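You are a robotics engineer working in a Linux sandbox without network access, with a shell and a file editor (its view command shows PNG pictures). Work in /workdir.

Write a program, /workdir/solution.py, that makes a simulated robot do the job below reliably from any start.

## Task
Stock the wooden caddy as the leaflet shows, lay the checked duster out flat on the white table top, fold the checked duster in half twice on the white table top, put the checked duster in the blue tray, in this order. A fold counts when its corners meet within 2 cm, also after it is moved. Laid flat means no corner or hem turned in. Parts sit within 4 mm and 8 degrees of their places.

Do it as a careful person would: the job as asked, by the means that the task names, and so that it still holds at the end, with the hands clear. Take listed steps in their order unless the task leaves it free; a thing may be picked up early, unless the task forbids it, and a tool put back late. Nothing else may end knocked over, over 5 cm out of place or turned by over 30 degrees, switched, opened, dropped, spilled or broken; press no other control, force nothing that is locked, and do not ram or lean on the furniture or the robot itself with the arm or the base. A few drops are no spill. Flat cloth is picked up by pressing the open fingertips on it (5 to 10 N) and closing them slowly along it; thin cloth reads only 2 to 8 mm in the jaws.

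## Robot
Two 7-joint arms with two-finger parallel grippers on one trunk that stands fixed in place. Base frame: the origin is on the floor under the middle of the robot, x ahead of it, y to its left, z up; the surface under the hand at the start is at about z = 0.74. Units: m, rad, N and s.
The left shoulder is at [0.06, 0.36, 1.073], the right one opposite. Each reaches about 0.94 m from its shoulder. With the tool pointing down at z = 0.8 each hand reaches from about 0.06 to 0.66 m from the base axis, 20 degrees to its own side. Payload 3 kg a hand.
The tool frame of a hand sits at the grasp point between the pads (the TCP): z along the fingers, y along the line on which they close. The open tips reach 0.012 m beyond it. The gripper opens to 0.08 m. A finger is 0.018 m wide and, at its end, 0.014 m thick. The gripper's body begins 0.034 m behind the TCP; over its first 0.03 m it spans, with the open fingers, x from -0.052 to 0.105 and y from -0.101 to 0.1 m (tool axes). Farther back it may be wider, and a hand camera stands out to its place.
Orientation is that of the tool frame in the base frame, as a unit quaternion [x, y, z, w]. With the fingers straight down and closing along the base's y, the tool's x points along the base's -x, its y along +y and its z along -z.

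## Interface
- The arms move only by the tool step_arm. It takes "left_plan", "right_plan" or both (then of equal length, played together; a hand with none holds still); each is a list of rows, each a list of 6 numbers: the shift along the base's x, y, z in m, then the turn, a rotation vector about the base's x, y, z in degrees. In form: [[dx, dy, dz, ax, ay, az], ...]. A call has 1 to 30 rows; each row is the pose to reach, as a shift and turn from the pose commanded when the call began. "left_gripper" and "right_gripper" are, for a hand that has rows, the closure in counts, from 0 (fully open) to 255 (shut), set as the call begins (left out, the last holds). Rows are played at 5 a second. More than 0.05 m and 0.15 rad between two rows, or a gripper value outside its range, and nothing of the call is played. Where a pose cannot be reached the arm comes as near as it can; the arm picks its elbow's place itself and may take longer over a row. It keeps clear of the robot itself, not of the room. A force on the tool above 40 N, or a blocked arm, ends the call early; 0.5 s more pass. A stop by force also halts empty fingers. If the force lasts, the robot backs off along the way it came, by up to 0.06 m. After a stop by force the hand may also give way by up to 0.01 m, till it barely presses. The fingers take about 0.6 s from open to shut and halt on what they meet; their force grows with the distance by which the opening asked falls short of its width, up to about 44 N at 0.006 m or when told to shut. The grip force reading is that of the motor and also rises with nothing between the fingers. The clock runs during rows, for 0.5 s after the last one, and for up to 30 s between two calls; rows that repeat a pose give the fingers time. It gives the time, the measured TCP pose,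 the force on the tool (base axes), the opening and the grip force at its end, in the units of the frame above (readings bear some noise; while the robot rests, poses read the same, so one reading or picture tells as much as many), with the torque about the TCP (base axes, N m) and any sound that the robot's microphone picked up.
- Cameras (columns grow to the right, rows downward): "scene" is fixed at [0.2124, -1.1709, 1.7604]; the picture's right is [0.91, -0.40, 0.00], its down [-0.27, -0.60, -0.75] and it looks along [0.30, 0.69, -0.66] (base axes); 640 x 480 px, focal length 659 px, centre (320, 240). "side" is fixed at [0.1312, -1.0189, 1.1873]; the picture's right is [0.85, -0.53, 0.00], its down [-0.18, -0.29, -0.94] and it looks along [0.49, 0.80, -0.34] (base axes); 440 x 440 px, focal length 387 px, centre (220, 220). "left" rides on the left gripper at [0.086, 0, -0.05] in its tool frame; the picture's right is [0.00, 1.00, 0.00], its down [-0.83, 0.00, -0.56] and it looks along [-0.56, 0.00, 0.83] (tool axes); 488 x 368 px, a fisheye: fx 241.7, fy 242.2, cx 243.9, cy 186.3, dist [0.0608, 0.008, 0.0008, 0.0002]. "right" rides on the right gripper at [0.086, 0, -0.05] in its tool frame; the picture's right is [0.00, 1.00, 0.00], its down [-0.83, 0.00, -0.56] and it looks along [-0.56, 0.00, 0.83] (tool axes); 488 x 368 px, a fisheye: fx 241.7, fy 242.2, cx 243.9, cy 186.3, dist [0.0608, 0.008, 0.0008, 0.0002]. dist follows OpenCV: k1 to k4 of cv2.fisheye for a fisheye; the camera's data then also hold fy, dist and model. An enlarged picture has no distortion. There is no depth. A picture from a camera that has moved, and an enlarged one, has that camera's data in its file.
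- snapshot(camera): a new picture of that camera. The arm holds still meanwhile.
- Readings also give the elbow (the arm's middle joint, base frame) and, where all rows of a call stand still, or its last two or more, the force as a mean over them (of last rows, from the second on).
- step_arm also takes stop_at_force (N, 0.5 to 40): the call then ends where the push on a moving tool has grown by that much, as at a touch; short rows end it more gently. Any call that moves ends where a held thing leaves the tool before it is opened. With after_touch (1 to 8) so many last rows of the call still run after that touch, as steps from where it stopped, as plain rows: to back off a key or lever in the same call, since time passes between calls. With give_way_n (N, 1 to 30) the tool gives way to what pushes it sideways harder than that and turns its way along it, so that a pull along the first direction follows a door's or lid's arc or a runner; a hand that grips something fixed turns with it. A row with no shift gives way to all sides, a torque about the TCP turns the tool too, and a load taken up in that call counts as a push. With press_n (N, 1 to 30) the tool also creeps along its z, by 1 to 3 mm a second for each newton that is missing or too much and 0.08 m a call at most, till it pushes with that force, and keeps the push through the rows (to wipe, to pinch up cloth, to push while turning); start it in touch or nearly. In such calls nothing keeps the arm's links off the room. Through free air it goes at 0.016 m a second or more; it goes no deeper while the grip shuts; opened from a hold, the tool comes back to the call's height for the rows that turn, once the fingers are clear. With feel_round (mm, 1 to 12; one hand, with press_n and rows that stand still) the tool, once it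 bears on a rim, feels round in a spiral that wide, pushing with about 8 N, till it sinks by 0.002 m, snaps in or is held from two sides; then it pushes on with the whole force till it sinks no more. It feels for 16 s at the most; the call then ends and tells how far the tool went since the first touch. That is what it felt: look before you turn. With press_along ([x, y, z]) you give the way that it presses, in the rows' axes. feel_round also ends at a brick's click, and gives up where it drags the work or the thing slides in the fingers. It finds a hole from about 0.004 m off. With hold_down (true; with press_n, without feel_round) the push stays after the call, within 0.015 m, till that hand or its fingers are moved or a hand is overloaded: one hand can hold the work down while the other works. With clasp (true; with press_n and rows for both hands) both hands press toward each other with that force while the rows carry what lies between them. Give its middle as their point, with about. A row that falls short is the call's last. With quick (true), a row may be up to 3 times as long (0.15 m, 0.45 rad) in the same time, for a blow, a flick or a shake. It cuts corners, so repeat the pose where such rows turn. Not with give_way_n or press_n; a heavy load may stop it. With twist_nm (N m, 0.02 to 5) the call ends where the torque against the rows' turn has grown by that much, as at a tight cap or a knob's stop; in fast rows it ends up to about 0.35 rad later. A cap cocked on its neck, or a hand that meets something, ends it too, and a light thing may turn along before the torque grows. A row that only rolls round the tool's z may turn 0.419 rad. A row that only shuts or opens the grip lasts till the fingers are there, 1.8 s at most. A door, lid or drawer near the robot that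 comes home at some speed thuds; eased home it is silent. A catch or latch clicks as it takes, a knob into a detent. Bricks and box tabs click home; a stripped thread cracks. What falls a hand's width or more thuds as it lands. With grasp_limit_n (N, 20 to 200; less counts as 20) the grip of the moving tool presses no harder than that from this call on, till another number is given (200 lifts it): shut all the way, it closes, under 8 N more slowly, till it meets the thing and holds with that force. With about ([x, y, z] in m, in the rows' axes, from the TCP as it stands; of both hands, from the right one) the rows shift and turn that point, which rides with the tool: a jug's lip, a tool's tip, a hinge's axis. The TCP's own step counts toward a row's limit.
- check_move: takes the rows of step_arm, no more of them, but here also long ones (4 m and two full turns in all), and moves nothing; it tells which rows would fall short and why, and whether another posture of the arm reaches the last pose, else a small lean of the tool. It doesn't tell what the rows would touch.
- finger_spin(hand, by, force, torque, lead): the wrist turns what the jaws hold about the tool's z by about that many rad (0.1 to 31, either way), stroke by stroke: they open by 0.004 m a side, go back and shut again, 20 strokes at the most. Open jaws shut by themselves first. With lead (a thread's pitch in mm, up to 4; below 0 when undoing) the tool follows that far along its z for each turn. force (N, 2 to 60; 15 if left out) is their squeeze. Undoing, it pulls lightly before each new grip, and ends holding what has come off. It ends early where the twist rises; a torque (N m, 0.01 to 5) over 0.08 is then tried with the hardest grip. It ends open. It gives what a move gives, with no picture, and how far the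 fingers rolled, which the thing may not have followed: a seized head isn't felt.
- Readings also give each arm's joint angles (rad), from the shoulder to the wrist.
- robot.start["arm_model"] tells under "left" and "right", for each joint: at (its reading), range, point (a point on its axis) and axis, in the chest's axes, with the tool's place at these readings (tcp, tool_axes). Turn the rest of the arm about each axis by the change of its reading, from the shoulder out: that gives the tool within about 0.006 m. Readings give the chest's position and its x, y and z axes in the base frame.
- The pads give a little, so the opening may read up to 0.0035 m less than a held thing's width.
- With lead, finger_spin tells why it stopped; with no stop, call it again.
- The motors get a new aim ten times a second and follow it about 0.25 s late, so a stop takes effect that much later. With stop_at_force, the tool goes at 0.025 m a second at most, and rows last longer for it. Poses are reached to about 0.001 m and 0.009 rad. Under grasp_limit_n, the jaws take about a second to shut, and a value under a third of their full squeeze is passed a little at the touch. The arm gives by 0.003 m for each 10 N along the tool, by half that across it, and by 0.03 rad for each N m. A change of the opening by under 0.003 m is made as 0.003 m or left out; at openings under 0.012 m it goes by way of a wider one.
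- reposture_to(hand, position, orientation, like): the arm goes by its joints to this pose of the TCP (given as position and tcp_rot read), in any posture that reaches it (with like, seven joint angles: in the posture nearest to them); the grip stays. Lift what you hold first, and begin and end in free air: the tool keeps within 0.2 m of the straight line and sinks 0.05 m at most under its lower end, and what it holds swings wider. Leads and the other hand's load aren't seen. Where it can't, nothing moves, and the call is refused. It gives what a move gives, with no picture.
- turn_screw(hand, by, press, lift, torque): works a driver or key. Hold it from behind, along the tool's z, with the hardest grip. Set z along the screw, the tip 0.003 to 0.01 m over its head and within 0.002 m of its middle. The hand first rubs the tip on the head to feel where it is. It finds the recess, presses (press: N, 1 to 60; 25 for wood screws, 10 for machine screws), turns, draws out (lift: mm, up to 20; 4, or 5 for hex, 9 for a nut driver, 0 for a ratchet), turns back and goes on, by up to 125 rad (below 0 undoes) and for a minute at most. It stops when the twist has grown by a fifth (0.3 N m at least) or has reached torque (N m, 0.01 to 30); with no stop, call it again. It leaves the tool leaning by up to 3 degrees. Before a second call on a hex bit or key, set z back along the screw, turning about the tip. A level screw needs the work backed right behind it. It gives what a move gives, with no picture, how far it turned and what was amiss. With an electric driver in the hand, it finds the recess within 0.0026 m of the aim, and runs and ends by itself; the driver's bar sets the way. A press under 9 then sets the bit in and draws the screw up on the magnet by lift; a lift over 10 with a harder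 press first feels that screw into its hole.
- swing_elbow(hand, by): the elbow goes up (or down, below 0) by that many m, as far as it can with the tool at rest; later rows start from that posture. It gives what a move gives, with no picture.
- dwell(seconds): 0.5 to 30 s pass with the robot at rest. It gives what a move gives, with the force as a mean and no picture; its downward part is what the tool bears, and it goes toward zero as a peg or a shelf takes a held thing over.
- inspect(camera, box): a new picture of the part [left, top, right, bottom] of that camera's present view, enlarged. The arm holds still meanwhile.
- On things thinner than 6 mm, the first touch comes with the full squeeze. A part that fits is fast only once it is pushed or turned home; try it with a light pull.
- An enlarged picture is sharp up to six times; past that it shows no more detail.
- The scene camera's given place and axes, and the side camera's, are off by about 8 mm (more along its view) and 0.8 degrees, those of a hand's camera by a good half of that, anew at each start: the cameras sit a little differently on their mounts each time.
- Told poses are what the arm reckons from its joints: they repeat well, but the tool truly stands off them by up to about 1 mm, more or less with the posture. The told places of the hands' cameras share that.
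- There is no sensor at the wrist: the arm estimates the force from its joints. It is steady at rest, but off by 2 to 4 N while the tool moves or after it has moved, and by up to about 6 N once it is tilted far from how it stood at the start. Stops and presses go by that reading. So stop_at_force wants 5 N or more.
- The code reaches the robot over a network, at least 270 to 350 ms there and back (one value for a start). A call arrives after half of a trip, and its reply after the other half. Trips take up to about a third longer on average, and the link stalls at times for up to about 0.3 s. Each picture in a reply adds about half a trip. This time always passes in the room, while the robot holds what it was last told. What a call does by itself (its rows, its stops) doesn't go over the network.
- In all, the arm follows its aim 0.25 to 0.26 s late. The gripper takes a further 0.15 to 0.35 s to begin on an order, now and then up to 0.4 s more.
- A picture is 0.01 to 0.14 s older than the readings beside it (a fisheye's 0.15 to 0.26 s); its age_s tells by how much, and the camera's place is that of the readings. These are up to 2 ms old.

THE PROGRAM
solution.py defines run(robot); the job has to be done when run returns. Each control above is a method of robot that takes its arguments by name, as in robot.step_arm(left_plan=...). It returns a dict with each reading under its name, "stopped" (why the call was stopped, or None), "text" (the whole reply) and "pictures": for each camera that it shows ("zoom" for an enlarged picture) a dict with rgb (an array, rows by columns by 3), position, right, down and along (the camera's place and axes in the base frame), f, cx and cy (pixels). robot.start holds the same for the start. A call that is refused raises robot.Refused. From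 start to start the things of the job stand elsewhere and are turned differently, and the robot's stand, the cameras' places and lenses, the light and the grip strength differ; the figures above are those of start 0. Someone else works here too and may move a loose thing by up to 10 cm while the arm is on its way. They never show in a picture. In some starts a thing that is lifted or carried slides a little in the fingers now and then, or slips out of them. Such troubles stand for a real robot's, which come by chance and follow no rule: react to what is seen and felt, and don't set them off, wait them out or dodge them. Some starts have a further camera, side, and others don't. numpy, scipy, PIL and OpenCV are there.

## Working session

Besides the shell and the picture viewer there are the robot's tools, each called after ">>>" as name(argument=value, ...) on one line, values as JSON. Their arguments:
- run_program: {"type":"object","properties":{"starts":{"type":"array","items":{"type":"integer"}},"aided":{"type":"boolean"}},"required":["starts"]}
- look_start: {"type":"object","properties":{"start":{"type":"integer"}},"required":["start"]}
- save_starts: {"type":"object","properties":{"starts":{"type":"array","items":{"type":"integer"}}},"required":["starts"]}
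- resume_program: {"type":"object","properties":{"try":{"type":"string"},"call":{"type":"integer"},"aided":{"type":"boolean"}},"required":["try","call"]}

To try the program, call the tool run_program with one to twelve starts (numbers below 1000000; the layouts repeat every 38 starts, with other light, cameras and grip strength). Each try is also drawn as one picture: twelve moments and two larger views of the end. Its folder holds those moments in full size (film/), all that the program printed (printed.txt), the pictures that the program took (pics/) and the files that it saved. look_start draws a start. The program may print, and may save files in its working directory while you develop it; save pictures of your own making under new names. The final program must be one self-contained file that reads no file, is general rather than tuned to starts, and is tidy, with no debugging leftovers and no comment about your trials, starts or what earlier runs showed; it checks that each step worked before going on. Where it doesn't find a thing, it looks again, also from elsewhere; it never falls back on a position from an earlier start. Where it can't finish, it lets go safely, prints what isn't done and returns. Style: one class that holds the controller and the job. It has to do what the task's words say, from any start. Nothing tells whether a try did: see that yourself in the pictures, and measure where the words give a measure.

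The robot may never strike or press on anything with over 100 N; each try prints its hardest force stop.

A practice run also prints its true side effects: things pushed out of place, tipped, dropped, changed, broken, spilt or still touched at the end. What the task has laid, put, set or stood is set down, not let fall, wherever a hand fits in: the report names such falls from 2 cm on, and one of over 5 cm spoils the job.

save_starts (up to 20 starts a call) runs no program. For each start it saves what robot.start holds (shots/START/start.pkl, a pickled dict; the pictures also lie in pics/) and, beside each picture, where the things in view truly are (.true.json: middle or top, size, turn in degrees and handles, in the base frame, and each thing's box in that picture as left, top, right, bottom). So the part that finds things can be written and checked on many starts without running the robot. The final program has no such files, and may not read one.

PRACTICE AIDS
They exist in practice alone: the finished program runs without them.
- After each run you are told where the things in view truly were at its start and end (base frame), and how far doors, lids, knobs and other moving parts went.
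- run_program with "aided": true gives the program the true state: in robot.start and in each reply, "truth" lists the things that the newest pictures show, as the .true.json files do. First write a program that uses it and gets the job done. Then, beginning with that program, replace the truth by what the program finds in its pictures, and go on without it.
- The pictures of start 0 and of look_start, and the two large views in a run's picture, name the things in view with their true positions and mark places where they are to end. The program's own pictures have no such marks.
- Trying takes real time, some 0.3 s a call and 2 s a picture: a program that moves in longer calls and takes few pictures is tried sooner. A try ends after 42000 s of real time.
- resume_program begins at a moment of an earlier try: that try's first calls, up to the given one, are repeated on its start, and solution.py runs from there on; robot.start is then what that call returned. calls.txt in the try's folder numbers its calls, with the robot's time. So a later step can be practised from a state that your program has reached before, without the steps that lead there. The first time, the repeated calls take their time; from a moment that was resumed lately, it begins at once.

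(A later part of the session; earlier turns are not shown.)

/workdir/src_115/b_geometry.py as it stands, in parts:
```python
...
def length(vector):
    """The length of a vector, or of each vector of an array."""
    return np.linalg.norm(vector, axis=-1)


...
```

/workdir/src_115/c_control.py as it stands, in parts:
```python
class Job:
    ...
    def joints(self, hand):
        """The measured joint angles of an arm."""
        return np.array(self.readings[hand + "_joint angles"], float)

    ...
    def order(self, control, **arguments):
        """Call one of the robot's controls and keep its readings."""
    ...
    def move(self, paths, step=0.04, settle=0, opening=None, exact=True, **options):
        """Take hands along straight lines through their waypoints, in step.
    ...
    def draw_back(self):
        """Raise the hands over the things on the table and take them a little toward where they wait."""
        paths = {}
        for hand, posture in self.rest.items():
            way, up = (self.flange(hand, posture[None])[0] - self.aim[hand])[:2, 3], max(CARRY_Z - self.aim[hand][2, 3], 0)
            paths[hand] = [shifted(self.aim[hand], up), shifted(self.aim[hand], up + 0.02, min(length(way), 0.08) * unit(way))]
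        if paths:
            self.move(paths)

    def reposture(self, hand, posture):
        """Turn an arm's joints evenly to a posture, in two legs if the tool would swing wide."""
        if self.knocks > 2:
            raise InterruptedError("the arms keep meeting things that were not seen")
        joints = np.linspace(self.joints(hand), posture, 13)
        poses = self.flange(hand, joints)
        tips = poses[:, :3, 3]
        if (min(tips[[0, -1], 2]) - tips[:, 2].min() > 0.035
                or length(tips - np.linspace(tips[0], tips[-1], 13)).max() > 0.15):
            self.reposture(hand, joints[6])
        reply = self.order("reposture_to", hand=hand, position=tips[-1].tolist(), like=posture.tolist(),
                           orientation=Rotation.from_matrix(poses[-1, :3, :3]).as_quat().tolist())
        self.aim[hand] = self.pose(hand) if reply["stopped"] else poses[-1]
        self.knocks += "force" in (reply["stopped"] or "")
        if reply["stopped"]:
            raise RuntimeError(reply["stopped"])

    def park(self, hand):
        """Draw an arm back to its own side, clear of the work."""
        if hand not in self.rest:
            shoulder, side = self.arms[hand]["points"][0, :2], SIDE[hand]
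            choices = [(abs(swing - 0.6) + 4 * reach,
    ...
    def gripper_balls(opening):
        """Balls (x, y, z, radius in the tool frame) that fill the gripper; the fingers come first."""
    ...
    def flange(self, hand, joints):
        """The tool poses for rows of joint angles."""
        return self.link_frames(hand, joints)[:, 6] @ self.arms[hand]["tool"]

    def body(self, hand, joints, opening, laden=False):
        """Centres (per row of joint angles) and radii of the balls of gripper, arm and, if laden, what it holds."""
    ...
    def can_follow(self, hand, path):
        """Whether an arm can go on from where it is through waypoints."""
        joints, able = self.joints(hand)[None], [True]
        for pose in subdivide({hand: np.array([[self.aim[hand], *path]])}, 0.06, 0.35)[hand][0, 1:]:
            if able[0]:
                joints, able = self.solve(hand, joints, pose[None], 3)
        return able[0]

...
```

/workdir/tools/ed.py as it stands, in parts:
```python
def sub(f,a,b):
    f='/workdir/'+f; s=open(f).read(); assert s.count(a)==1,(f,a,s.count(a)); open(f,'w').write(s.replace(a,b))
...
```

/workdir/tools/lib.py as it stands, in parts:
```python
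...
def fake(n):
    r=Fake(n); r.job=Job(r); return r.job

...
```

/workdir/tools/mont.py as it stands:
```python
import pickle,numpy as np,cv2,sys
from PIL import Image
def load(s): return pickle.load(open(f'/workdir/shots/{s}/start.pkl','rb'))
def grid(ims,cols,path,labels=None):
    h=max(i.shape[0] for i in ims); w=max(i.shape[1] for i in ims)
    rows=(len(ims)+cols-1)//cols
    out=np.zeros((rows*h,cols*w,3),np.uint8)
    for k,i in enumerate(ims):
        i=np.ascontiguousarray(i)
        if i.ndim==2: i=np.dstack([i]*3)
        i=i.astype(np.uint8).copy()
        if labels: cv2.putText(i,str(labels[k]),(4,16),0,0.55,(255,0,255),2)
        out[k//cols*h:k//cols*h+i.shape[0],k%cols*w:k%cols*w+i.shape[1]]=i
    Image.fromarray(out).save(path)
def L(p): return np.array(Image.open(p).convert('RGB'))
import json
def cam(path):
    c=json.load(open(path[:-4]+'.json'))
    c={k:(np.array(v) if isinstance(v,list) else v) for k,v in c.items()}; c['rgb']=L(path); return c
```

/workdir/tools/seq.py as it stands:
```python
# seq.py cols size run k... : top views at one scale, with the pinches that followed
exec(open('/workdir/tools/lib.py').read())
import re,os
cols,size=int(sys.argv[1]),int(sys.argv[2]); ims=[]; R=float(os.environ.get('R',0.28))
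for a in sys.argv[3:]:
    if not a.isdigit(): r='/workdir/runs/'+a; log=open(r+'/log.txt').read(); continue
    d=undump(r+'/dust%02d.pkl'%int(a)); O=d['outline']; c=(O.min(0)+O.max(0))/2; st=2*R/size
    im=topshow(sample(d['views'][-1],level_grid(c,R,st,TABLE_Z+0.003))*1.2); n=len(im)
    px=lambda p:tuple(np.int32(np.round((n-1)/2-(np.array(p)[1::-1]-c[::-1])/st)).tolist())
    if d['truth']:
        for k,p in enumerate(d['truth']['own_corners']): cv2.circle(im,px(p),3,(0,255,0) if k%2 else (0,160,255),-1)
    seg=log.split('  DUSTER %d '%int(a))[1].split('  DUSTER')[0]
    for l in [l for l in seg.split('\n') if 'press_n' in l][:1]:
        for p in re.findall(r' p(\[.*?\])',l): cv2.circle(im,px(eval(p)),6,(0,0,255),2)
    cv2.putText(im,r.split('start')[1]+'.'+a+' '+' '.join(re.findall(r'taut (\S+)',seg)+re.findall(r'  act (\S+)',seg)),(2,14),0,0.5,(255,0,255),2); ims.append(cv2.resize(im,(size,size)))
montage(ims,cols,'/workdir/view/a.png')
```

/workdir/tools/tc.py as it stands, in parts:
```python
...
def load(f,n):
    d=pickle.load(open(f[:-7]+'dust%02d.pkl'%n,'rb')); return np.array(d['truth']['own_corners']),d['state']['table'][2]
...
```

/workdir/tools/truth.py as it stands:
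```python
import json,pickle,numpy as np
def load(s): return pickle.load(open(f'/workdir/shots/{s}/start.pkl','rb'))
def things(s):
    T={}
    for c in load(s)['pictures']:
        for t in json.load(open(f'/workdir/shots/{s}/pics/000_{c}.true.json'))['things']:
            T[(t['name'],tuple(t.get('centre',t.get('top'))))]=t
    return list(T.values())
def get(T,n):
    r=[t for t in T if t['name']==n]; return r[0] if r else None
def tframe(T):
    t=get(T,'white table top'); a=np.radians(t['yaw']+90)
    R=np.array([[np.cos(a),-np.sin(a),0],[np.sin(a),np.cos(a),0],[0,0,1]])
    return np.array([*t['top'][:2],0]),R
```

```bash
cd /workdir && cat dev/hook.py | head -150; grep -h "REFUSED" runs/1[01]*/log.txt | cut -c1-200 | sed 's/Trouble REFUSED reposture_to was refused: //' | sort | uniq | awk '{print}' | head -60
```

```text
import sys, time, pickle, traceback
def setup(robot):
    sys.stdout=open('log.txt','w',buffering=1); np.set_printoptions(precision=4,suppress=True,linewidth=200)
    job=Job(robot); job.t0=time.time(); job.ncall=0; job.truth={}
    order=job.order
    def logged(control,**a):
        try: r=order(control,**a); job.ncall+=1
        except RuntimeError as e: print('Trouble REFUSED',e,a.get('hand'),np.round(a.get('like',0),3)); raise
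        for t in r.get('truth') or []:
            o=job.truth.get(t['name']); job.truth[t['name']]=t
            if o and 'centre' in t and 'tape' not in t['name'] and length(np.subtract(o['centre'],t['centre']))>0.012 and max(o['centre'][2],t['centre'][2])<(0.8 if 'leaf' not in t['name'] else 2): print('  MOVED',t['name'],o['centre'],t['centre'],o.get('yaw'),t.get('yaw'),'tilt',t.get('tilt'))
        if r.get('truth'): job.truths=r['truth']
        H=[h for h in HANDS if h+'_plan' in a or a.get('hand')==h]
        print('#%d %.1f/%.0f'%(job.ncall,job.readings['t'],time.time()-job.t0),control[:4],a.get('camera',''),*[f"{h[0]} n{len(a.get(h+'_plan',[]))} p{job.readings[h+'_position']} f{job.readings[h+'_contact_force']} w{job.opening(h)}" for h in H],
              'dq %.2f'%np.abs(job.joints(a['hand'])-a['like']).max() if 'like' in a else '',*[k for k in a if k in('press_n','stop_at_force','feel_round')],r.get('stopped') or '')
        return r
    job.order=logged
    def note_held(view,held,step):
        c=transform(view['tool']@held,[0,0,step.shape.height/2]); T=[t for t in getattr(job,'truths',[]) if step.shape.name in t['name'] and step.colour in t['name']]
        if T:
            t=min(T,key=lambda t:length(t['centre']-c)); d=(t['centre']-c)@(view['tool']@held)[:3,:3]
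            if length(d)>0.003 or t['tilt']>3:
                print('  SLID',d*1000,t['tilt']); job.saved.setdefault('slid',[]).append((view,held,step[0],step[1][0],t))
    def note_trouble(step):
        job.order('snapshot',camera='scene')
        print('  TRUTH',[(t['centre'],t['tilt']) for t in getattr(job,'truths',[]) if step.shape.name in t['name'] and step.colour in t['name']])
    def note_stray(views,step,spot):
        T=[t for t in getattr(job,'truths',[]) if step.shape.name in t['name'] and step.colour in t['name']]
        print('  STRAY TRUTH',[(t['centre'],t['tilt']) for t in T]); job.nstray=getattr(job,'nstray',0)+1
        dump('stray%d'%job.nstray,dict(views=views,step=STOCK.index(step),spot=spot,truth=T,state=state(job),wide=getattr(job,'wide',None)))
    spots=job.stray_spots
    def stray_spots(views,colour): job.wide=views; return spots(views,colour)
    job.stray_spots=stray_spots
    def note_duster(views,outline):
        job.ndust=getattr(job,'ndust',0)+1; d=job.truth.get('checked duster')
        if d: D=np.array(d['own_corners']); print('  DUSTER',job.ndust,D[:,:2].tolist(),'adj',np.round(length(D-np.roll(D,-1,0))*1000),d['top_z'],d['lies_open'])
        dump('dust%02d'%job.ndust,dict(views=[{k:v for k,v in w.items() if k!='whole'} for w in views],outline=outline,truth=d,state=state(job),call=job.ncall))
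    def note_fold(tag,plan):
        if not job.truth or tag=='drawn': return
        for h in HANDS if tag in('shut','over') else ['right'] if tag=='drawn' else []: job.order('inspect',camera=h,box=[144,130,344,330])
        if tag=='end': return
        F=np.array([*to_base(job.table,[-TABLE_HALF[0],0]),job.table[2]]); D=TC(job); X=np.c_[to_local(F,D),D[:,2]-TABLE_Z]*1000
        if tag=='start': job.corder=np.lexsort((-X[:,1],X[:,0]>100)); job.cmid=X[:,1].mean()
        print('  P',tag,np.round(X[job.corder]-[0,job.cmid,0]).astype(int).tolist(),*['%s %s w%.1f'%(h[0],np.round(np.r_[to_local(F,job.pose(h)[:3,3]),job.pose(h)[2,3]-PINCH_Z]*1000-[0,job.cmid,0]),job.opening(h)*1000) for h in HANDS],'draw %d'%(1000*job.draw))
    job.note_fold=note_fold; job.span,job.press=0.07,10; job.rounds=10
    job.note_duster=note_duster; job.note_hang=job.note_action=lambda:None
    job.note_stray=note_stray; job.note_held=note_held; job.note_trouble=note_trouble
    return job
def pack(x):
    if isinstance(x,dict): return {k:(v.astype(np.float16) if k in('image','whole') else pack(v)) for k,v in x.items()}
    if isinstance(x,(list,tuple)): return [pack(v) for v in x]
    return x
def dump(name,x): pickle.dump(pack(x),open(name+'.pkl','wb'))
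def state(j):
    d={k:getattr(j,k,None) for k in ('table','tray','leaflet','caddy','heap','duster','home','mount','gains','rest','arms')}
    d['loose']=[(p.colour,p.shape.name,p.spot,p.axis) for p in j.loose]; d['seated']=[STOCK.index(p) for p in j.seated]; return d
def restore(j,d):
    SH={s.name:s for s in (SPOOL,POT,ROLL)}
    for k,v in d.items(): setattr(j,k,v)
    j.loose=[Part(c,SH[n],np.array(s),np.array(a)) for c,n,s,a in d['loose']]; j.seated=[STOCK[i] for i in d['seated']]
def resume(robot):
    import base64
    st=robot.start
    if 'left_position' not in st: st=dict(st,**robot.dwell(seconds=0.5))
    S=pickle.loads(base64.b64decode(STATES)); key=min(S,key=lambda k:np.abs(np.r_[st['left_position'],st['right_position']]-k).sum())
    Job.arm_model=lambda s,h:S[key]['arms'][h]
    class R:
        start=st
        def __getattr__(s,k): return getattr(robot,k)
    job=setup(R()); restore(job,S[key]); return job
def duster(job,cam='scene'):
    job.order('snapshot',camera=cam); d=job.truth['checked duster']; print('   duster',d['own_corners'],d['top_z'],d['lies_open']); return np.array(d['own_corners'])
def spread(C): return length(C[:,None]-C).max()
def layers(job,yaw,tag):
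    job.order('snapshot',camera='scene'); d=job.truth['checked duster']; D=np.array(d['own_corners']); R=np.c_[to_local([*D.mean(0)[:2],yaw],D),D[:,2]-D[:,2].mean()]
    print('  L',tag,np.round(R*1000).astype(int).tolist(),'adj',np.round(length(D-np.roll(D,-1,0))*1000),'max %.0f'%(1000*spread(D)),d['top_z'],d['lies_open']); return D
def watch(job,zoom=None):
    order=job.order
    def watched(control,**a):
        r=order(control,**a)
        if control=='step_arm':
            l,q=job.pose('left')[:3,3],job.pose('right')[:3,3]
            if zoom:
                for h in HANDS: order('inspect',camera=h,box=zoom)
            else: order('snapshot',camera='scene')
            d=job.truth['checked duster']; D=np.array(d['own_corners'])
            print('  W%d'%job.ncall,np.round(np.c_[to_local([*(l+q)[:2]/2,bearing(-leftward((l-q)[:2]))],D),D[:,2]-l[2]]*1000).astype(int).tolist(),d['top_z'],'z%.3f'%l[2],[job.opening(h) for h in HANDS])
        return r
    job.order=watched
def shot(job,size=0.25,cams=('scene',)):
    c=np.mean([job.pose(h)[:3,3] for h in HANDS if job.pose(h)[2,3]<1.0 or job.opening(h)<0.02] or [at_height(job.duster,0.8)],0)-[0,0,0.05]
    for cam in cams:
        if cam not in job.saved: job.saved[cam]=job.look(cam)
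        v=job.saved[cam]; half=size*v['focal'][0]/length(c-v['frame'][:3,3])
        Job.order(job,'inspect',camera=cam,box=np.round(np.clip(project(v,c)+[[-half],[half]],0,v['image'].shape[1::-1])).astype(int).ravel().tolist())
def film(job,size=0.22,cams=('scene',)):
    order=job.order
    def filmed(control,**a):
        r=order(control,**a)
        if control=='step_arm': shot(job,size,cams)
        return r
    job.order=filmed
def TC(job): return np.array(job.truth['checked duster']['own_corners'])
def ACW(job):
    D=TC(job)[:,:2]; return D if leftward(D[1]-D[0])@(D[2]-D[1])>0 else D[::-1]
def close(job,p,yaw,h=0.2,slant=0.8,r=0.1):
    v=job.look_at(np.array(p[:2]),h,slant=slant,yaw=yaw)
    if v is not None: job.enlarge(v,at_height(p[:2],TABLE_Z),r)
it found no way there; nothing moved left [ 0.103  1.07  -0.084  0.938 -0.171  1.032 -1.945]
it found no way there; nothing moved left [ 2.35  -0.656 -0.016  2.792 -0.217  2.185 -3.253]
it found no way there; nothing moved left [ 2.792 -0.659  0.202  2.78   0.156  2.21  -3.179]
it found no way there; nothing moved left [ 2.809 -0.725 -0.476  2.774 -0.239  2.252 -2.956]
it found no way there; nothing moved left [ 2.821 -0.653  0.171  2.779  0.154  2.209 -3.165]
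it found no way there; nothing moved left [-0.302  0.663  0.551  1.854  1.466  0.304  0.945]
it found no way there; nothing moved left [-0.561  0.283  0.642  2.528 -0.932  0.191 -2.081]
it found no way there; nothing moved left [-0.572  0.814  0.887  1.887  1.16   0.106  1.067]
it found no way there; nothing moved left [-0.635  0.868  0.961  1.912  1.004  0.049  1.166]
it found no way there; nothing moved right [-0.636  0.117  1.017  2.883 -1.656  0.23   0.614]
```

```bash
cd /workdir && python3 - <<'E'
import pickle,numpy as np,glob,re
s=pickle.load(open(glob.glob('shots/*/start.pkl')[0],'rb'))
print(np.round(s['arm_model']['left']['range'],3))
E
sed -n 104,109p runs/118_start277/calls.txt | cut -c1-420; grep -h " dq " runs/11[0-8]*/log.txt | sed 's/.* dq //' | awk '{printf "%.1f\n",$1}' | sort -n | uniq -c; cat tools/lib.py | head -60
```

```text
[[-2.862  2.862]
 [-1.728  1.728]
 [-2.862  2.862]
 [ 0.105  3.037]
 [-2.862  2.862]
 [-0.576  3.124]
 [-3.648  2.077]]
104 186.7 s step_arm
105 188.5 s step_arm
106 191.7 s reposture_to
107 192.1 s snapshot
108 195.3 s step_arm
109 198.2 s step_arm
   3636 0.0
    578 0.1
     34 0.2
      8 0.3
      2 0.4
      1 0.5
      3 0.6
      1 0.7
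import sys,glob,types,pickle,time; sys.path.insert(0,'/workdir/tools')
import numpy as np, cv2
import truth as TR
from mont import grid as montage, L
np.set_printoptions(precision=4,suppress=True,linewidth=170)
exec(''.join(open(f).read() for f in sorted(glob.glob('/workdir/src/[a-y]_*.py'))))
def job(s):
    return Job(types.SimpleNamespace(start=TR.load(s)))
def start_views(j): return [j.view_of(p,c) for c,p in j.robot.start['pictures'].items()]
def u8(im): return np.nan_to_num(im).clip(0,255).astype(np.uint8)
def topshow(im): return np.ascontiguousarray(u8(im).swapaxes(0,1)[::-1,::-1])
def unpack(x):
    if isinstance(x,dict): return {k:(v.astype(np.float32) if k in('image','whole') else unpack(v)) for k,v in x.items()}
    if isinstance(x,(list,tuple)): return [unpack(v) for v in x]
    return x
def undump(p): return unpack(pickle.load(open(p,'rb')))
class Fake:
    """kinematic stand-in for the robot"""
    class Refused(Exception): pass
    def __init__(s,n): s.start=TR.load(n); s.job=None; s.n=0
    def put(s,h,q):
        T=s.job.flange(h,q[None])[0]; return {h+'_position':T[:3,3],h+'_tcp_rot':Rotation.from_matrix(T[:3,:3]).as_quat(),h+'_joint angles':q,'stopped':None,'text':''}
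    def reposture_to(s,hand,like,**k): s.n+=1; return s.put(hand,np.array(like))
    def snapshot(s,camera): return {'pictures':{camera:s.start['pictures'][camera]}}
    def step_arm(s,**a):
        r={}
        for h in HANDS:
            if h+'_plan' in a:
                q=s.job.joints(h)[None]; T=s.job.aim[h]
                for row in a[h+'_plan']:
                    q,ok=s.job.solve(h,q,rigid(Rotation.from_rotvec(row[3:],degrees=True).as_matrix()@T[:3,:3],T[:3,3]+row[:3])[None],3)
                r.update(s.put(h,q[0]))
                if h+'_gripper' in a: r[h+'_gripper_width']=max(0.003,0.08*(1-a[h+'_gripper']/255))
        return r
def fake(n):
    r=Fake(n); r.job=Job(r); return r.job

def recal(j,S,more=()):
    for h in HANDS:
        V,c=S[h]; j.mount[h]=np.eye(4)
        for v in V: j.remount(v)
        j.fit_mount(h,V,j.track_features(V,c))
    for v in [*S['survey'],*more]: j.remount(v)

def truth_job(s):
    j=fake(s); T=TR.things(s); V=start_views(j)
    def pl(n):
        t=TR.get(T,n); return np.array([*t.get('centre',t.get('top'))[:2],np.radians(t['yaw']+90)])
    j.table=pl('white table top'); j.tray=pl('tray'); j.find_leaflet(V)
    for h in HANDS: j.park(h)
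    j.caddy=pl('wooden caddy')
    for t in T:
        for sh in (SPOOL,POT,ROLL):
            if sh.name in t['name']: j.loose.append(Part(t['name'].split()[0],sh,at_height(t['centre'],TABLE_Z)))
    j.T=T
    return j
exec(open('/workdir/dev/hook.py').read())
def pic_view(j,f):
    import json
    p=json.load(open(f[:-4]+'.json')); p['rgb']=L(f); cam=f.split('_')[-1][:-4]
```

```bash
cd /workdir/tools && cat > /tmp/t.py <<'E'
from lib import *
j=fake(0)
R=[('left',[0.103,1.07,-0.084,0.938,-0.171,1.032,-1.945]),('left',[2.35,-0.656,-0.016,2.792,-0.217,2.185,-3.253]),('left',[2.792,-0.659,0.202,2.78,0.156,2.21,-3.179]),
('left',[-0.302,0.663,0.551,1.854,1.466,0.304,0.945]),('left',[-0.561,0.283,0.642,2.528,-0.932,0.191,-2.081]),('left',[-0.572,0.814,0.887,1.887,1.16,0.106,1.067]),('left',[-0.635,0.868,0.961,1.912,1.004,0.049,1.166]),('right',[-0.636,0.117,1.017,2.883,-1.656,0.23,0.614]),
('left',[0.012,-0.199,0.068,2.354,0.016,0.986,0.07]),('left',[0.012,-0.199,0.068,2.354,0.016,0.5,0.8]),('left',[0.012,-0.199,0.068,2.354,0.016,0.5,-0.8]),('left',[0.012,-0.199,0.068,2.354,0.016,0.2,-0.8]),('left',[0.012,-0.199,0.068,2.354,0.016,0.2,0.])]
for h,q in R:
    q=np.array(q); c,r=j.body(h,q[None],0.035); c=c[0]; n=len(j.gripper_balls(0.035)); links=j.arms[h]['links']
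    D=length(c[:n,None]-c[None,n:])-r[:n,None]-r[None,n:]
    print(h,q,j.flange(h,q[None])[0][:3,3],j.flange(h,q[None])[0][:3,2],[round(D[:,links==k].min(),3) for k in (2,3,4)])
E
cp /tmp/t.py t.py && python3 t.py
```

```text
left [ 0.103  1.07  -0.084  0.938 -0.171  1.032 -1.945] [0.87   0.3472 0.8729] [ 0.1216  0.2109 -0.9699] [np.float64(0.484), np.float64(0.362), np.float64(0.002)]
left [ 2.35  -0.656 -0.016  2.792 -0.217  2.185 -3.253] [0.0342 0.2652 1.0813] [ 0.758   0.5392 -0.367 ] [np.float64(0.11), np.float64(0.271), np.float64(0.004)]
left [ 2.792 -0.659  0.202  2.78   0.156  2.21  -3.179] [-0.0298  0.3789  1.0813] [ 0.8949  0.2533 -0.3674] [np.float64(0.107), np.float64(0.268), np.float64(0.006)]
left [-0.302  0.663  0.551  1.854  1.466  0.304  0.945] [0.7463 0.2157 0.8837] [ 0.5072 -0.605  -0.6138] [np.float64(0.463), np.float64(0.393), np.float64(0.046)]
left [-0.561  0.283  0.642  2.528 -0.932  0.191 -2.081] [0.5356 0.2551 0.8535] [ 0.2626 -0.0251 -0.9646] [np.float64(0.343), np.float64(0.382), np.float64(0.002)]
left [-0.572  0.814  0.887  1.887  1.16   0.106  1.067] [0.7465 0.2156 0.8843] [ 0.5075 -0.6053 -0.6133] [np.float64(0.457), np.float64(0.383), np.float64(0.041)]
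left [-0.635  0.868  0.961  1.912  1.004  0.049  1.166] [0.7464 0.2157 0.8841] [ 0.5075 -0.6048 -0.6137] [np.float64(0.456), np.float64(0.381), np.float64(0.036)]
right [-0.636  0.117  1.017  2.883 -1.656  0.23   0.614] [ 0.3131 -0.1895  0.8102] [ 0.2433 -0.045  -0.9689] [np.float64(0.31), np.float64(0.415), np.float64(0.061)]
left [ 0.012 -0.199  0.068  2.354  0.016  0.986  0.07 ] [0.5306 0.3216 1.0491] [ 0.0003  0.0001 -1.    ] [np.float64(0.333), np.float64(0.384), np.float64(0.06)]
left [ 0.012 -0.199  0.068  2.354  0.016  0.5    0.8  ] [0.6168 0.3156 1.1142] [ 0.4662 -0.0323 -0.8841] [np.float64(0.408), np.float64(0.421), np.float64(0.053)]
left [ 0.012 -0.199  0.068  2.354  0.016  0.5   -0.8  ] [0.6169 0.3156 1.1143] [ 0.4662 -0.0323 -0.8841] [np.float64(0.409), np.float64(0.422), np.float64(0.036)]
left [ 0.012 -0.199  0.068  2.354  0.016  0.2   -0.8  ] [0.6509 0.3132 1.1722] [ 0.706  -0.049  -0.7065] [np.float64(0.431), np.float64(0.414), np.float64(0.036)]
left [ 0.012 -0.199  0.068  2.354  0.016  0.2    0.   ] [0.6509 0.3132 1.1722] [ 0.706  -0.049  -0.7065] [np.float64(0.426), np.float64(0.439), np.float64(0.06)]
```

```bash
cd /workdir && python3 - <<'E'
exec(open('tools/ed.py').read())
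sub('src/c_control.py','''        reply = self.order("reposture_to", hand=hand, position=tips[-1].tolist(), like=posture.tolist(),
                           orientation=Rotation.from_matrix(poses[-1, :3, :3]).as_quat().tolist())
        self.aim[hand]''','''        try:
            reply = self.order("reposture_to", hand=hand, position=tips[-1].tolist(), like=posture.tolist(),
                               orientation=Rotation.from_matrix(poses[-1, :3, :3]).as_quat().tolist())
        except RuntimeError:
            rest = list(self.flange(hand, np.linspace(self.joints(hand), posture, 7)[1:]))
            if self.can_follow(hand, rest):
                self.move({hand: rest}, exact=False)
            if np.abs(self.aim[hand] - poses[-1]).max() > 0.001:
                raise
            return
        self.aim[hand]''')
sub('src/c_control.py','''"""Turn an arm's joints evenly to a posture, in two legs if the tool would swing wide."""''','''"""Turn an arm's joints evenly to a posture, in two legs if the tool would swing wide.

        Where the robot refuses that, the tool is led along the same way row by row.
        """''')
sub('src/c_control.py','''        if paths:
            self.move(paths)
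''','''        if paths:
            self.move(paths, exact=False)
''')
E
grep -n "Trouble\|X left\|P shut\|STAGE\|weave\|DUSTER\|READY" runs/118_start281/log.txt | cut -c1-220 | awk 'NR>14' | grep -v "DUSTER" | head -70
```

```text
523:  P shut [[15, 156, 23], [13, -153, 31], [405, 153, 3], [404, -155, 2]] l [ 12. 137.  19.] w1.9 r [  12. -139.   19.] w1.9 draw 83
625:  P shut [[12, 0, 32], [12, -7, 34], [303, -2, 1], [305, -10, 3]] l [ 12. -15.  18.] w2.7 r [  12. -183.   19.] w2.7 draw 20
664:  weave 0.9399333210801198 0.9399333210801198
718:READY
739:  P shut [[16, 8, 36], [14, 7, 41], [18, 1, 33], [17, -3, 30]] l [ 17. 180.  19.] w4.2 r [17. 13. 19.] w4.2 draw 20
744:X left [[0.0, 0.0], [nan, 0.0]] [[1.0, 0.35], [0.0, 1.0]]
788:Trouble with the duster: its corners are not where they belong
840:Trouble repinch
890:Trouble repinch
1060:STAGE flat
1139:  P shut [[11, 161, 34], [12, -146, 37], [405, 149, 1], [403, -163, 4]] l [ 12. 143.  20.] w1.9 r [  12. -135.   19.] w1.9 draw 86
1241:  P shut [[11, -2, 38], [11, -2, 34], [304, 9, 1], [305, -2, 4]] l [ 13. -19.  19.] w2.7 r [  12. -187.   19.] w2.7 draw 20
1281:  weave 0.8723153951997145 0.8723153951997145
1334:READY
1369:  P shut [[19, 15, 24], [8, 8, 54], [18, -1, 29], [14, 3, 50]] l [ 17. 184.  19.] w3.4 r [17. 13. 19.] w4.2 draw 20
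1370:Trouble hook missed
1409:  P shut [[18, 9, 25], [13, 3, 37], [17, -3, 27], [17, 4, 53]] l [ 17. 181.  19.] w3.4 r [18. 14. 19.] w7.2 draw 20
1410:Trouble hook missed
1449:  P shut [[19, 7, 20], [13, 6, 49], [15, 0, 52], [20, -5, 22]] l [ 16. 180.  19.] w3.0 r [18. 12. 19.] w4.2 draw 20
1450:Trouble hook missed
1455:Trouble with the duster: its hem could not be taken
```

```bash
cd /workdir && sed -n 718,790p runs/118_start281/log.txt | grep -v "repo\|snap\|insp" | cut -c1-230
```

```text
READY
  DUSTER 21 [[0.432, -0.079], [0.44, -0.078], [0.447, -0.084], [0.437, -0.089]] adj [ 8.  9. 12. 11.] 0.763 0.27
  edge -0.0008056150584900261 -0.0020503862687333077 0.7111111111111111
  excess [9.0681 8.3321 5.7367 0.4533]
  overhangs [11.1499 12.0594]
  P start [[-4, 5, 5], [-12, 3, 3], [3, -1, 6], [-6, -7, 2]] l [ 12. 180.  59.] w80.2 r [12. 13. 59.] w39.9 draw 20
#547 1262.0/1988 step  l n5 p[0.4669, 0.0963, 0.7595] f[0.5, -0.7, 0.0] w0.0802 r n5 p[0.4584, -0.0698, 0.7591] f[-0.9, 0.0, 1.5] w0.0802  
#548 1265.2/1997 step  l n12 p[0.4879, 0.0962, 0.7684] f[-0.3, -1.0, -0.9] w0.0802 r n12 p[0.4793, -0.0716, 0.7677] f[-1.8, -0.2, 1.7] w0.0802  
#549 1266.7/2001 step  l n3 p[0.4812, 0.0962, 0.766] f[0.3, -0.9, -0.9] w0.06 r n3 p[0.4727, -0.0707, 0.7661] f[0.9, -0.3, 1.0] w0.06  
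#550 1268.1/2004 step  l n3 p[0.4745, 0.0972, 0.765] f[1.1, 0.0, -0.5] w0.0399 r n3 p[0.466, -0.071, 0.7644] f[0.1, 0.9, -0.3] w0.0399  
#551 1269.6/2008 step  l n3 p[0.4682, 0.0973, 0.7626] f[0.7, -0.5, -0.4] w0.0201 r n3 p[0.4595, -0.0702, 0.763] f[-1.4, -0.3, 1.6] w0.0201  
#552 1271.9/2015 step  l n3 p[0.4619, 0.0971, 0.7629] f[-1.0, -1.0, 3.0] w0.0061 r n3 p[0.453, -0.0693, 0.7621] f[-0.1, -1.5, 2.4] w0.0046  
#553 1273.5/2020 step  l n4 p[0.4697, 0.0965, 0.7728] f[-0.9, -0.3, 0.0] w0.0042 r n4 p[0.4609, -0.0706, 0.7732] f[-1.2, -0.5, -1.0] w0.0042  
  P shut [[16, 8, 36], [14, 7, 41], [18, 1, 33], [17, -3, 30]] l [ 17. 180.  19.] w4.2 r [17. 13. 19.] w4.2 draw 20
  MOVED checked duster [0.519, 0.011, 0.749] [0.533, 0.011, 0.764] None None tilt None
#556 1276.6/2032 step  l n6 p[0.5113, 0.0947, 0.8146] f[-0.1, -0.1, -0.6] w0.0042 r n6 p[0.5026, -0.0728, 0.8137] f[-0.6, -0.1, 0.8] w0.0042  
X left [[0.0, 0.0], [nan, 0.0]] [[1.0, 0.35], [0.0, 1.0]]
#559 1281.0/2048 step  l n13 p[0.5621, 0.0924, 0.9443] f[-0.2, -0.9, -1.4] w0.0042 r n13 p[0.5538, -0.0752, 0.9435] f[0.0, -2.2, -0.7] w0.0042  
  P hang [[110, 7, 207], [109, 7, 213], [112, 0, 203], [109, -4, 201]] l [110. 181. 190.] w4.2 r [110.  13. 190.] w4.2 draw 20
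#560 1285.9/2063 step  l n20 p[0.7046, -0.161, 0.9438] f[-0.1, 0.4, -0.6] w0.0042 r n20 p[0.7016, -0.3282, 0.9443] f[1.3, -0.3, 0.0] w0.0042  
#561 1290.9/2081 step  l n21 p[0.5517, -0.1586, 0.7749] f[1.9, -0.9, 7.7] w0.0042 r n21 p[0.5464, -0.3249, 0.7705] f[1.6, 0.3, 4.1] w0.0042  
  P over [[116, -243, 33], [115, -242, 40], [116, -249, 30], [114, -253, 28]] l [112. -70.  21.] w4.2 r [ 115. -237.   16.] w4.2 draw 20
#564 1298.7/2106 step  l n1 p[0.5517, -0.159, 0.7763] f[-0.5, 0.3, -1.2] w0.03 r n1 p[0.5464, -0.325, 0.769] f[0.7, -0.4, 2.9] w0.0304  
#565 1300.4/2111 step  l n4 p[0.5147, -0.1572, 0.7698] f[0.7, 0.4, -1.1] w0.03 r n4 p[0.511, -0.3241, 0.7697] f[-0.6, -0.7, 0.1] w0.0304  
#566 1302.2/2114 step  l n5 p[0.5158, -0.132, 0.8493] f[-0.9, -0.7, -1.2] w0.03 r n5 p[0.5105, -0.3495, 0.8492] f[0.6, -0.2, -0.1] w0.0304  
  DUSTER 22 [[0.51, -0.332], [0.523, -0.333], [0.534, -0.34], [0.524, -0.344]] adj [14. 13. 12. 18.] 0.769 0.27
  edge 0.0 0.0 0.0
  excess [ 3.9117  1.56   15.4977  8.9915]
#573 1317.3/2124 step  r n6 p[0.5349, -0.3183, 0.7813] f[-0.1, -0.1, 2.4] w0.0  
#574 1324.1/2134 step  r n30 p[0.5123, -0.3391, 0.7608] f[0.8, -1.0, 2.8] w0.0  stop_at_force 
#575 1325.9/2137 step  r n5 p[0.5123, -0.3389, 0.7763] f[1.4, -1.0, 0.1] w0.0  stop_at_force 
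  pat 2 None
#576 1327.5/2138 step  r n4 p[0.5126, -0.3392, 0.8566] f[-0.8, -2.4, 0.7] w0.0  
#577 1329.2/2139 step  r n1 p[0.5124, -0.3391, 0.8568] f[-1.0, -2.2, 0.9] w0.0794  
  DUSTER 23 [[0.51, -0.332], [0.523, -0.333], [0.534, -0.34], [0.524, -0.344]] adj [14. 13. 12. 18.] 0.769 0.27
  edge 0.0 0.0 0.0
  excess [15.4647  9.1442  4.0431  1.1596]
  DUSTER 24 [[0.51, -0.332], [0.523, -0.333], [0.534, -0.34], [0.524, -0.344]] adj [14. 13. 12. 18.] 0.769 0.27
  edge -7.921137156407466e-05 -0.0006620396664770503 0.6111111111111112
  excess [15.1563  8.6119  3.8241  2.393 ]
  DUSTER 25 [[0.51, -0.332], [0.523, -0.333], [0.534, -0.34], [0.524, -0.344]] adj [14. 13. 12. 18.] 0.769 0.27
  edge 0.00011193259987976594 0.0008110296998034561 0.6111111111111112
  excess [ 4.1574 -0.4952 15.4754  7.7368]
Trouble with the duster: its corners are not where they belong
#588 1344.8/2151 step  r n3 p[0.7366, -0.2457, 0.7966] f[-0.1, -0.8, 1.6] w0.0395  
```

```bash
cd /workdir/tools && R=0.16 python3 seq.py 4 380 118_start281 19 21 22 23 25 47 49 51 2>&1 | tail -3
```

```text
(no output)
```

View /workdir/view/a.png

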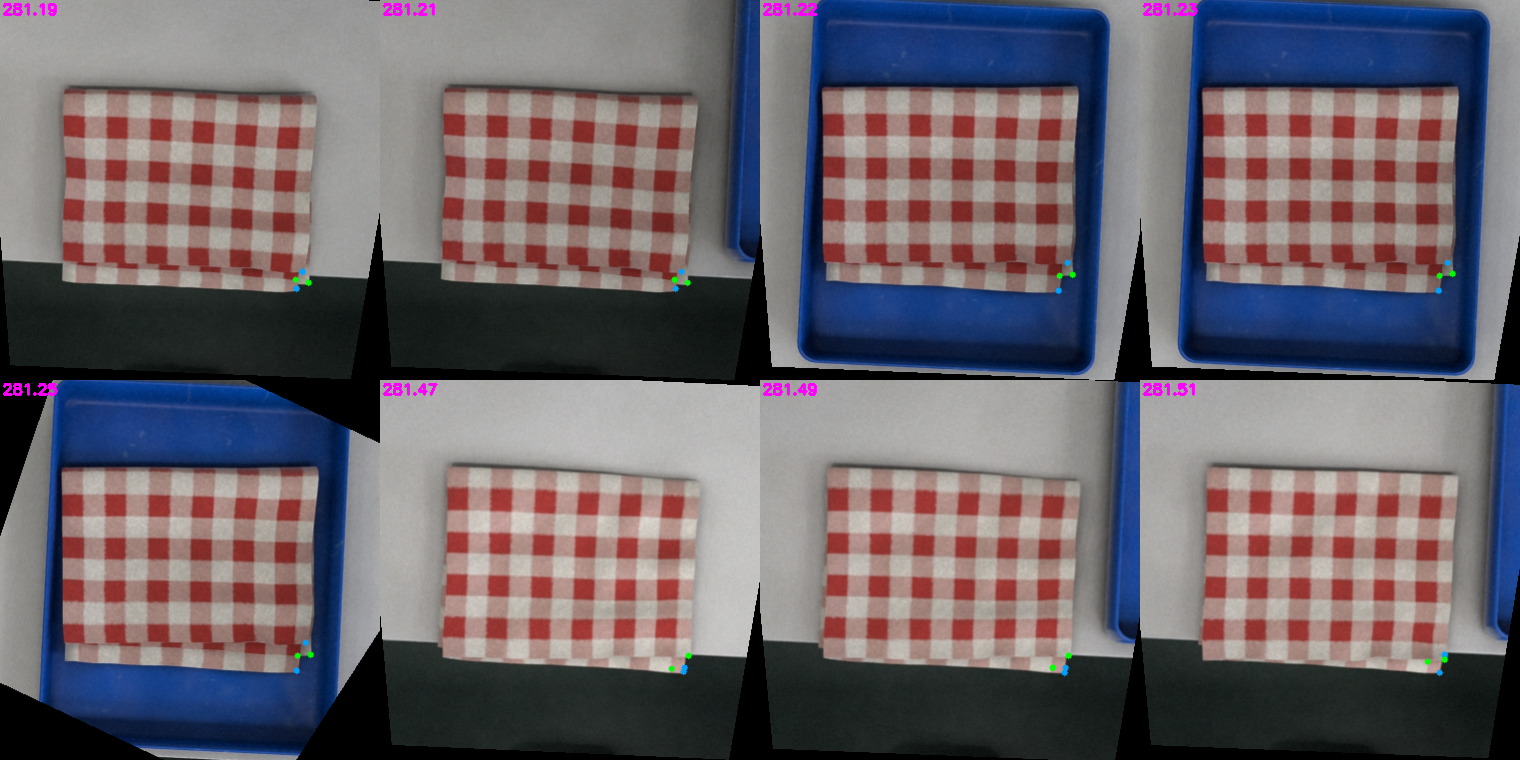

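```bash
cd /workdir && cat tools/ly.py; python3 tools/ly.py 118 | tail -42; sed -n 1352,1376p runs/118_start281/log.txt | grep -v "repo\|snap" | cut -c1-200; grep -h "P shut" runs/11[2-8]*/log.txt | grep "l \[ *1[678]\." | sed 's/.*\] l .* w\([0-9.]*\) r .* w\([0-9.]*\).*/\1 \2/' | tr '\n' ';'
```

```text
# ly.py MINRUN: layer-ordered corner offsets (u: outward along fold 2, v: outward along fold 1, z) after fold 2, before and after stow
import sys,re,ast,glob,pickle,numpy as np,cv2
P=lambda l:np.array(ast.literal_eval(re.search(r'\[\[.*?\]\]',l).group()))
def load(f,n):
    d=pickle.load(open(f[:-7]+'dust%02d.pkl'%n,'rb')); return np.array(d['truth']['own_corners'])*1000,d['state']['table'][2],np.array(d['outline'],float)*1000
def rot(y): return np.array([[np.cos(y),-np.sin(y),0],[np.sin(y),np.cos(y),0],[0,0,1]])
def show(f,n,order,sign):
    D,y,O=load(f,n); a=np.radians(cv2.minAreaRect(np.float32(O))[2]); y=y+(a-y+np.pi/4)%(np.pi/2)-np.pi/4
    L=(D-[*O.mean(0),740])@rot(y); L=L[order]*[sign,np.sign(L[:,1].mean()),1]; L[:,:2]-=L[0,:2]
    return L
S=[]
for f in sorted(glob.glob('runs/*/log.txt')):
    if int(f[5:8])<int(sys.argv[1]): continue
    n=0; near={}; k=None; res={}
    for l in open(f):
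        if l.startswith('  DUSTER'): n=int(l.split()[1])
        if l.startswith('  P start'):
            m=P(l)[:,0].max(); k='1' if m>360 else '2' if m>250 else 's'
            D,y,_=load(f,n); x=(D@rot(y))[:,0]; near[k]=x<x.mean()
            if k=='2' and '1' in near: order=np.argsort([[0,3],[1,2]][int(a)][int(b)] for a,b in zip(near['1'],near['2'])) if 0 else np.argsort([[[0,3],[1,2]][int(a)][int(b)] for a,b in zip(near['1'],near['2'])])
            if k=='s' and '2' in res: res['b']=show(f,n,order,-1)
        if l.startswith('  weave') and '1' in near and '2' in near:
            res[k]=show(f,n,order,1 if k=='2' else -1)
            T=lambda L:'u%3d%4d%4d v%3d%4d%4d z%3d%3d%3d%3d <%2d>'%(*L[1:,0].round(),*L[1:,1].round(),*L[:,2].round(),round(np.linalg.norm(L[:,None]-L,axis=-1).max()))
            if k=='2': print('\n'+f[5:17].replace('start',''),T(res['2']),end='')
            else:
                print(' |',T(res['s']),end='')
                if np.abs(res['s']).max()<60: S.append([res['2'],res['b'],res['s']])
S=np.array(S); print()
for name,X in (('fold2',S[:,0]),('turn',S[:,1]-S[:,0]),('stow',S[:,2]-S[:,1]),('end',S[:,2])): print(name,'mean',X.mean(0).T.round(1).tolist(),'sd',X.std(0).T.round(1).tolist())

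118_252 u  3   6   2 v -6  -2  -3 z  1  2  5  7 < 8> | u  7   7  17 v -2   3  -8 z  6  5  7 12 <19>
118_266 u  6   0  -3 v -5   2   0 z  1  1  3  9 <13> | u 11   8   5 v -7  -2  -1 z  5 10 10 13 <14>
118_267 u -1  -1  -9 v  0  -2  -7 z  1  3  4 13 <17> | u  2   1  -8 v  0   1   0 z  5  6  9 20 <17>
118_270 u  9  -7  -8 v -6  -4 -10 z  2  3  5  7 <18> | u 15  -3  -4 v  9  13  13 z  5 13  7  9 <19>
118_274 u  3   2   0 v -6  -3  -7 z  1  2  8 10 <11> | u  1   0  -2 v -4   1  -1 z  5  6 12 14 < 9>
118_275 u  6  13   6 v -7  -4  -1 z  1  3  4  8 <14> | u 10  12   8 v -7  -4   1 z  5  6  7 11 <13>
118_278 u  4  10 -12 v -8   1   2 z  1  2  3  6 <23>
118_278 u  1  -2 -12 v  0   2  -4 z  1  3  6  8 <14> | u  2   1  -8 v  0   0  -3 z  6  8 11 12 <11>
118_279 u  6   5   5 v  3   2 -13 z  4  7  8  7 <16> | u  9   8   5 v -1   0 -11 z  7  9 11 14 <14>
118_280 u  3   6   1 v -6   2  -5 z  1  2  7  9 < 9> | u  7   7   4 v -6   2  -4 z  5  5  8 13 <10>
118_281 u  5  -4 -10 v-10 -10  -5 z  2  3  5  6 <16>
118_281 u  2   5  -9 v-10   0   2 z  1  2  2 10 <18>
fold2 mean [[0.0, 3.9, 2.4, -2.0], [0.0, -3.6, -0.9, -5.5], [1.4, 2.9, 5.6, 8.7]] sd [[0.0, 2.9, 5.5, 6.0], [0.0, 3.5, 2.6, 4.0], [1.0, 1.6, 1.7, 1.8]]
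turn mean [[0.0, 0.0, -0.3, -0.1], [0.0, 0.0, 0.2, 0.3], [-0.8, -0.7, -0.2, 0.0]] sd [[0.0, 0.5, 1.2, 0.8], [0.0, 0.7, 0.8, 1.2], [1.9, 1.6, 0.4, 0.5]]
stow mean [[0.0, 3.0, 2.4, 4.1], [0.0, 1.6, 2.1, 3.6], [4.8, 5.3, 3.8, 4.4]] sd [[0.0, 2.2, 2.7, 5.0], [0.0, 5.1, 6.1, 8.0], [2.0, 2.6, 1.8, 1.4]]
end mean [[0.0, 7.0, 4.5, 1.9], [0.0, -2.0, 1.4, -1.7], [5.4, 7.6, 9.1, 13.1]] sd [[0.0, 4.4, 4.6, 7.6], [0.0, 4.7, 4.5, 6.3], [0.7, 2.5, 1.9, 2.8]]
#1000 2395.3/3954 insp left  
  DUSTER 49 [[0.429, -0.085], [0.433, -0.075], [0.433, -0.086], [0.443, -0.089]] adj [11. 11. 14. 17.] 0.758 0.27
  edge 0.0004327986860993045 0.002141660830716395 0.6944444444444445
  excess [5.7419 7.8185 5.798  4.6823]
  overhangs [10.1445 11.8999]
  P start [[-12, 9, 2], [-15, -2, 2], [-11, -2, 1], [-1, -5, 10]] l [ 12. 185.  59.] w79.8 r [13. 14. 59.] w39.9 draw 20
#1003 2406.4/3960 step  l n5 p[0.4674, 0.1005, 0.7593] f[-0.1, 0.0, -0.8] w0.0798 r n5 p[0.4598, -0.0711, 0.7597] f[0.7, -2.2, 1.6] w0.0802  
#1004 2409.6/3967 step  l n12 p[0.4884, 0.0989, 0.7684] f[0.1, 1.3, -1.9] w0.0798 r n12 p[0.4803, -0.0725, 0.768] f[0.0, -1.6, 0.6] w0.0802  
#1005 2411.0/3970 step  l n3 p[0.4814, 0.099, 0.7663] f[0.7, -0.1, -0.9] w0.0597 r n3 p[0.474, -0.0715, 0.7668] f[-0.6, -0.6, 2.5] w0.06  
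#1006 2412.5/3974 step  l n3 p[0.4751, 0.0994, 0.7643] f[0.6, 0.4, -0.8] w0.0395 r n3 p[0.4672, -0.0718, 0.7642] f[-1.2, 0.6, 0.5] w0.0399  
#1007 2413.9/3977 step  l n3 p[0.4686, 0.1003, 0.763] f[0.1, 0.7, -0.9] w0.0198 r n3 p[0.4609, -0.0703, 0.7632] f[-0.2, -0.2, 2.3] w0.0201  
#1008 2415.3/3982 step  l n3 p[0.4621, 0.1003, 0.762] f[1.0, -0.4, 1.6] w0.0034 r n3 p[0.4551, -0.07, 0.7639] f[1.8, -0.8, 6.9] w0.0053  
#1009 2416.9/3988 step  l n4 p[0.47, 0.0992, 0.773] f[-1.1, -0.1, -0.8] w0.0034 r n4 p[0.4622, -0.0718, 0.7731] f[0.2, -0.7, 1.1] w0.0042  
#1010 2416.9/3990 insp left  
#1011 2416.9/3992 insp right  
  P shut [[19, 15, 24], [8, 8, 54], [18, -1, 29], [14, 3, 50]] l [ 17. 184.  19.] w3.4 r [17. 13. 19.] w4.2 draw 20
Trouble hook missed
#1012 2419.4/3998 step  l n3 p[0.4622, 0.0997, 0.762] f[0.6, 0.0, 0.8] w0.0034 r n3 p[0.4548, -0.0692, 0.7636] f[0.8, 1.4, 7.5] w0.0046  
#1013 2422.2/4007 step  l n1 p[0.4623, 0.1003, 0.7606] f[0.1, 0.2, -1.3] w0.0304 r n1 p[0.4549, -0.0681, 0.7659] f[1.0, -2.4, 2.1] w0.0304  
#1014 2423.9/4012 step  l n4 p[0.4274, 0.1026, 0.7615] f[0.1, 0.3, 0.1] w0.0304 r n4 p[0.42, -0.0692, 0.7613] f[0.2, -2.0, 0.6] w0.0304  
#1015 2425.8/4014 step  l n5 p[0.4279, 0.1275, 0.8405] f[0.2, 0.6, 0.1] w0.0304 r n5 p[0.4186, -0.0943, 0.8411] f[-0.9, -1.5, 2.5] w0.0304  
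1.8 1.8;2.4 2.4;4.2 4.2;1.8 1.8;2.8 2.8;3.0 4.2;4.2 4.6;1.9 1.9;0.0 2.6;2.6 2.6;4.1 3.7;2.1 2.4;2.4 2.8;3.8 3.5;4.2 3.8;2.2 1.9;2.6 2.6;4.1 4.4;2.0 2.3;2.7 2.7;3.9 5.9;2.0 2.0;2.7 2.5;4.1 4.1;1.8 2.2;2.5 3.6;4.3 4.3;1.9 1.9;2.7 1.9;2.7 2.6;4.2 4.2;1.8 2.7;0.0 2.7;2.1 2.7;2.1 2.7;2.1 2.4;2.4 2.4;1.8 1.8;3.2 2.8;4.2 3.8;1.8 2.4;2.4 2.4;3.8 3.5;3.8 5.4;4.1 4.4;4.2 5.3;4.7 4.3;6.0 5.1;3.7 4.0;4.1 4.1;7.3 4.0;4.0 4.0;4.2 4.2;3.4 4.2;3.4 7.2;3.0 4.2;
```

```bash
cd /workdir && ls runs/118_start281/pics | tail -32 | tr '\n' ' '; cat tools/mont.py | head -30
```

```text
916_zoom.json 916_zoom.png 917_zoom.json 917_zoom.png 920_left.json 920_left.png 921_right.json 921_right.png 923_zoom.json 923_zoom.png 924_zoom.json 924_zoom.png 931_right.json 931_right.png 932_zoom.json 932_zoom.png 966_right.json 966_right.png 967_zoom.json 967_zoom.png 981_right.json 981_right.png 982_zoom.json 982_zoom.png 994_zoom.json 994_zoom.png 995_zoom.json 995_zoom.png 998_left.json 998_left.png 999_right.json 999_right.png import pickle,numpy as np,cv2,sys
from PIL import Image
def load(s): return pickle.load(open(f'/workdir/shots/{s}/start.pkl','rb'))
def grid(ims,cols,path,labels=None):
    h=max(i.shape[0] for i in ims); w=max(i.shape[1] for i in ims)
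    rows=(len(ims)+cols-1)//cols
    out=np.zeros((rows*h,cols*w,3),np.uint8)
    for k,i in enumerate(ims):
        i=np.ascontiguousarray(i)
        if i.ndim==2: i=np.dstack([i]*3)
        i=i.astype(np.uint8).copy()
        if labels: cv2.putText(i,str(labels[k]),(4,16),0,0.55,(255,0,255),2)
        out[k//cols*h:k//cols*h+i.shape[0],k%cols*w:k%cols*w+i.shape[1]]=i
    Image.fromarray(out).save(path)
def L(p): return np.array(Image.open(p).convert('RGB'))
import json
def cam(path):
    c=json.load(open(path[:-4]+'.json'))
    c={k:(np.array(v) if isinstance(v,list) else v) for k,v in c.items()}; c['rgb']=L(path); return c
```

```bash
cd /workdir/tools && ls ../runs/118_start281/pics | grep "^10.*zoom.png" | tr '\n' ' '; python3 - <<'E'
from mont import *
import glob
F=['554','555','1010','1011']
import re
log=open('../runs/118_start281/log.txt').read().split('\n')
ix=[i for i,l in enumerate(log) if 'hook missed' in l]
F=['554','555']
for i in ix: F+=[log[i-3].split()[0][1:],log[i-2].split()[0][1:]]
print(F)
ims=[cv2.resize(L(f'../runs/118_start281/pics/{f}_zoom.png'),(380,380)) for f in F[0::2]+F[1::2]]
grid(ims,4,'../view/a.png',F[0::2]+F[1::2])
E
```

```text
1001_zoom.png 1002_zoom.png 1009_zoom.png 1020_zoom.png 1024_zoom.png 1037_zoom.png 1048_zoom.png 1061_zoom.png 1072_zoom.png 1082_zoom.png 1083_zoom.png 1091_zoom.png ['554', '555', '1010', '1011', '1039', '1040', '1068', '1069']Traceback (most recent call last):
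  File "<stdin>", line 10, in <module>
  File "/workdir/tools/mont.py", line 15, in L
    def L(p): return np.array(Image.open(p).convert('RGB'))
                              ~~~~~~~~~~^^^
    fp = builtins.open(filename, "rb")
FileNotFoundError: [Errno 2] No such file or directory: '../runs/118_start281/pics/554_zoom.png'
```

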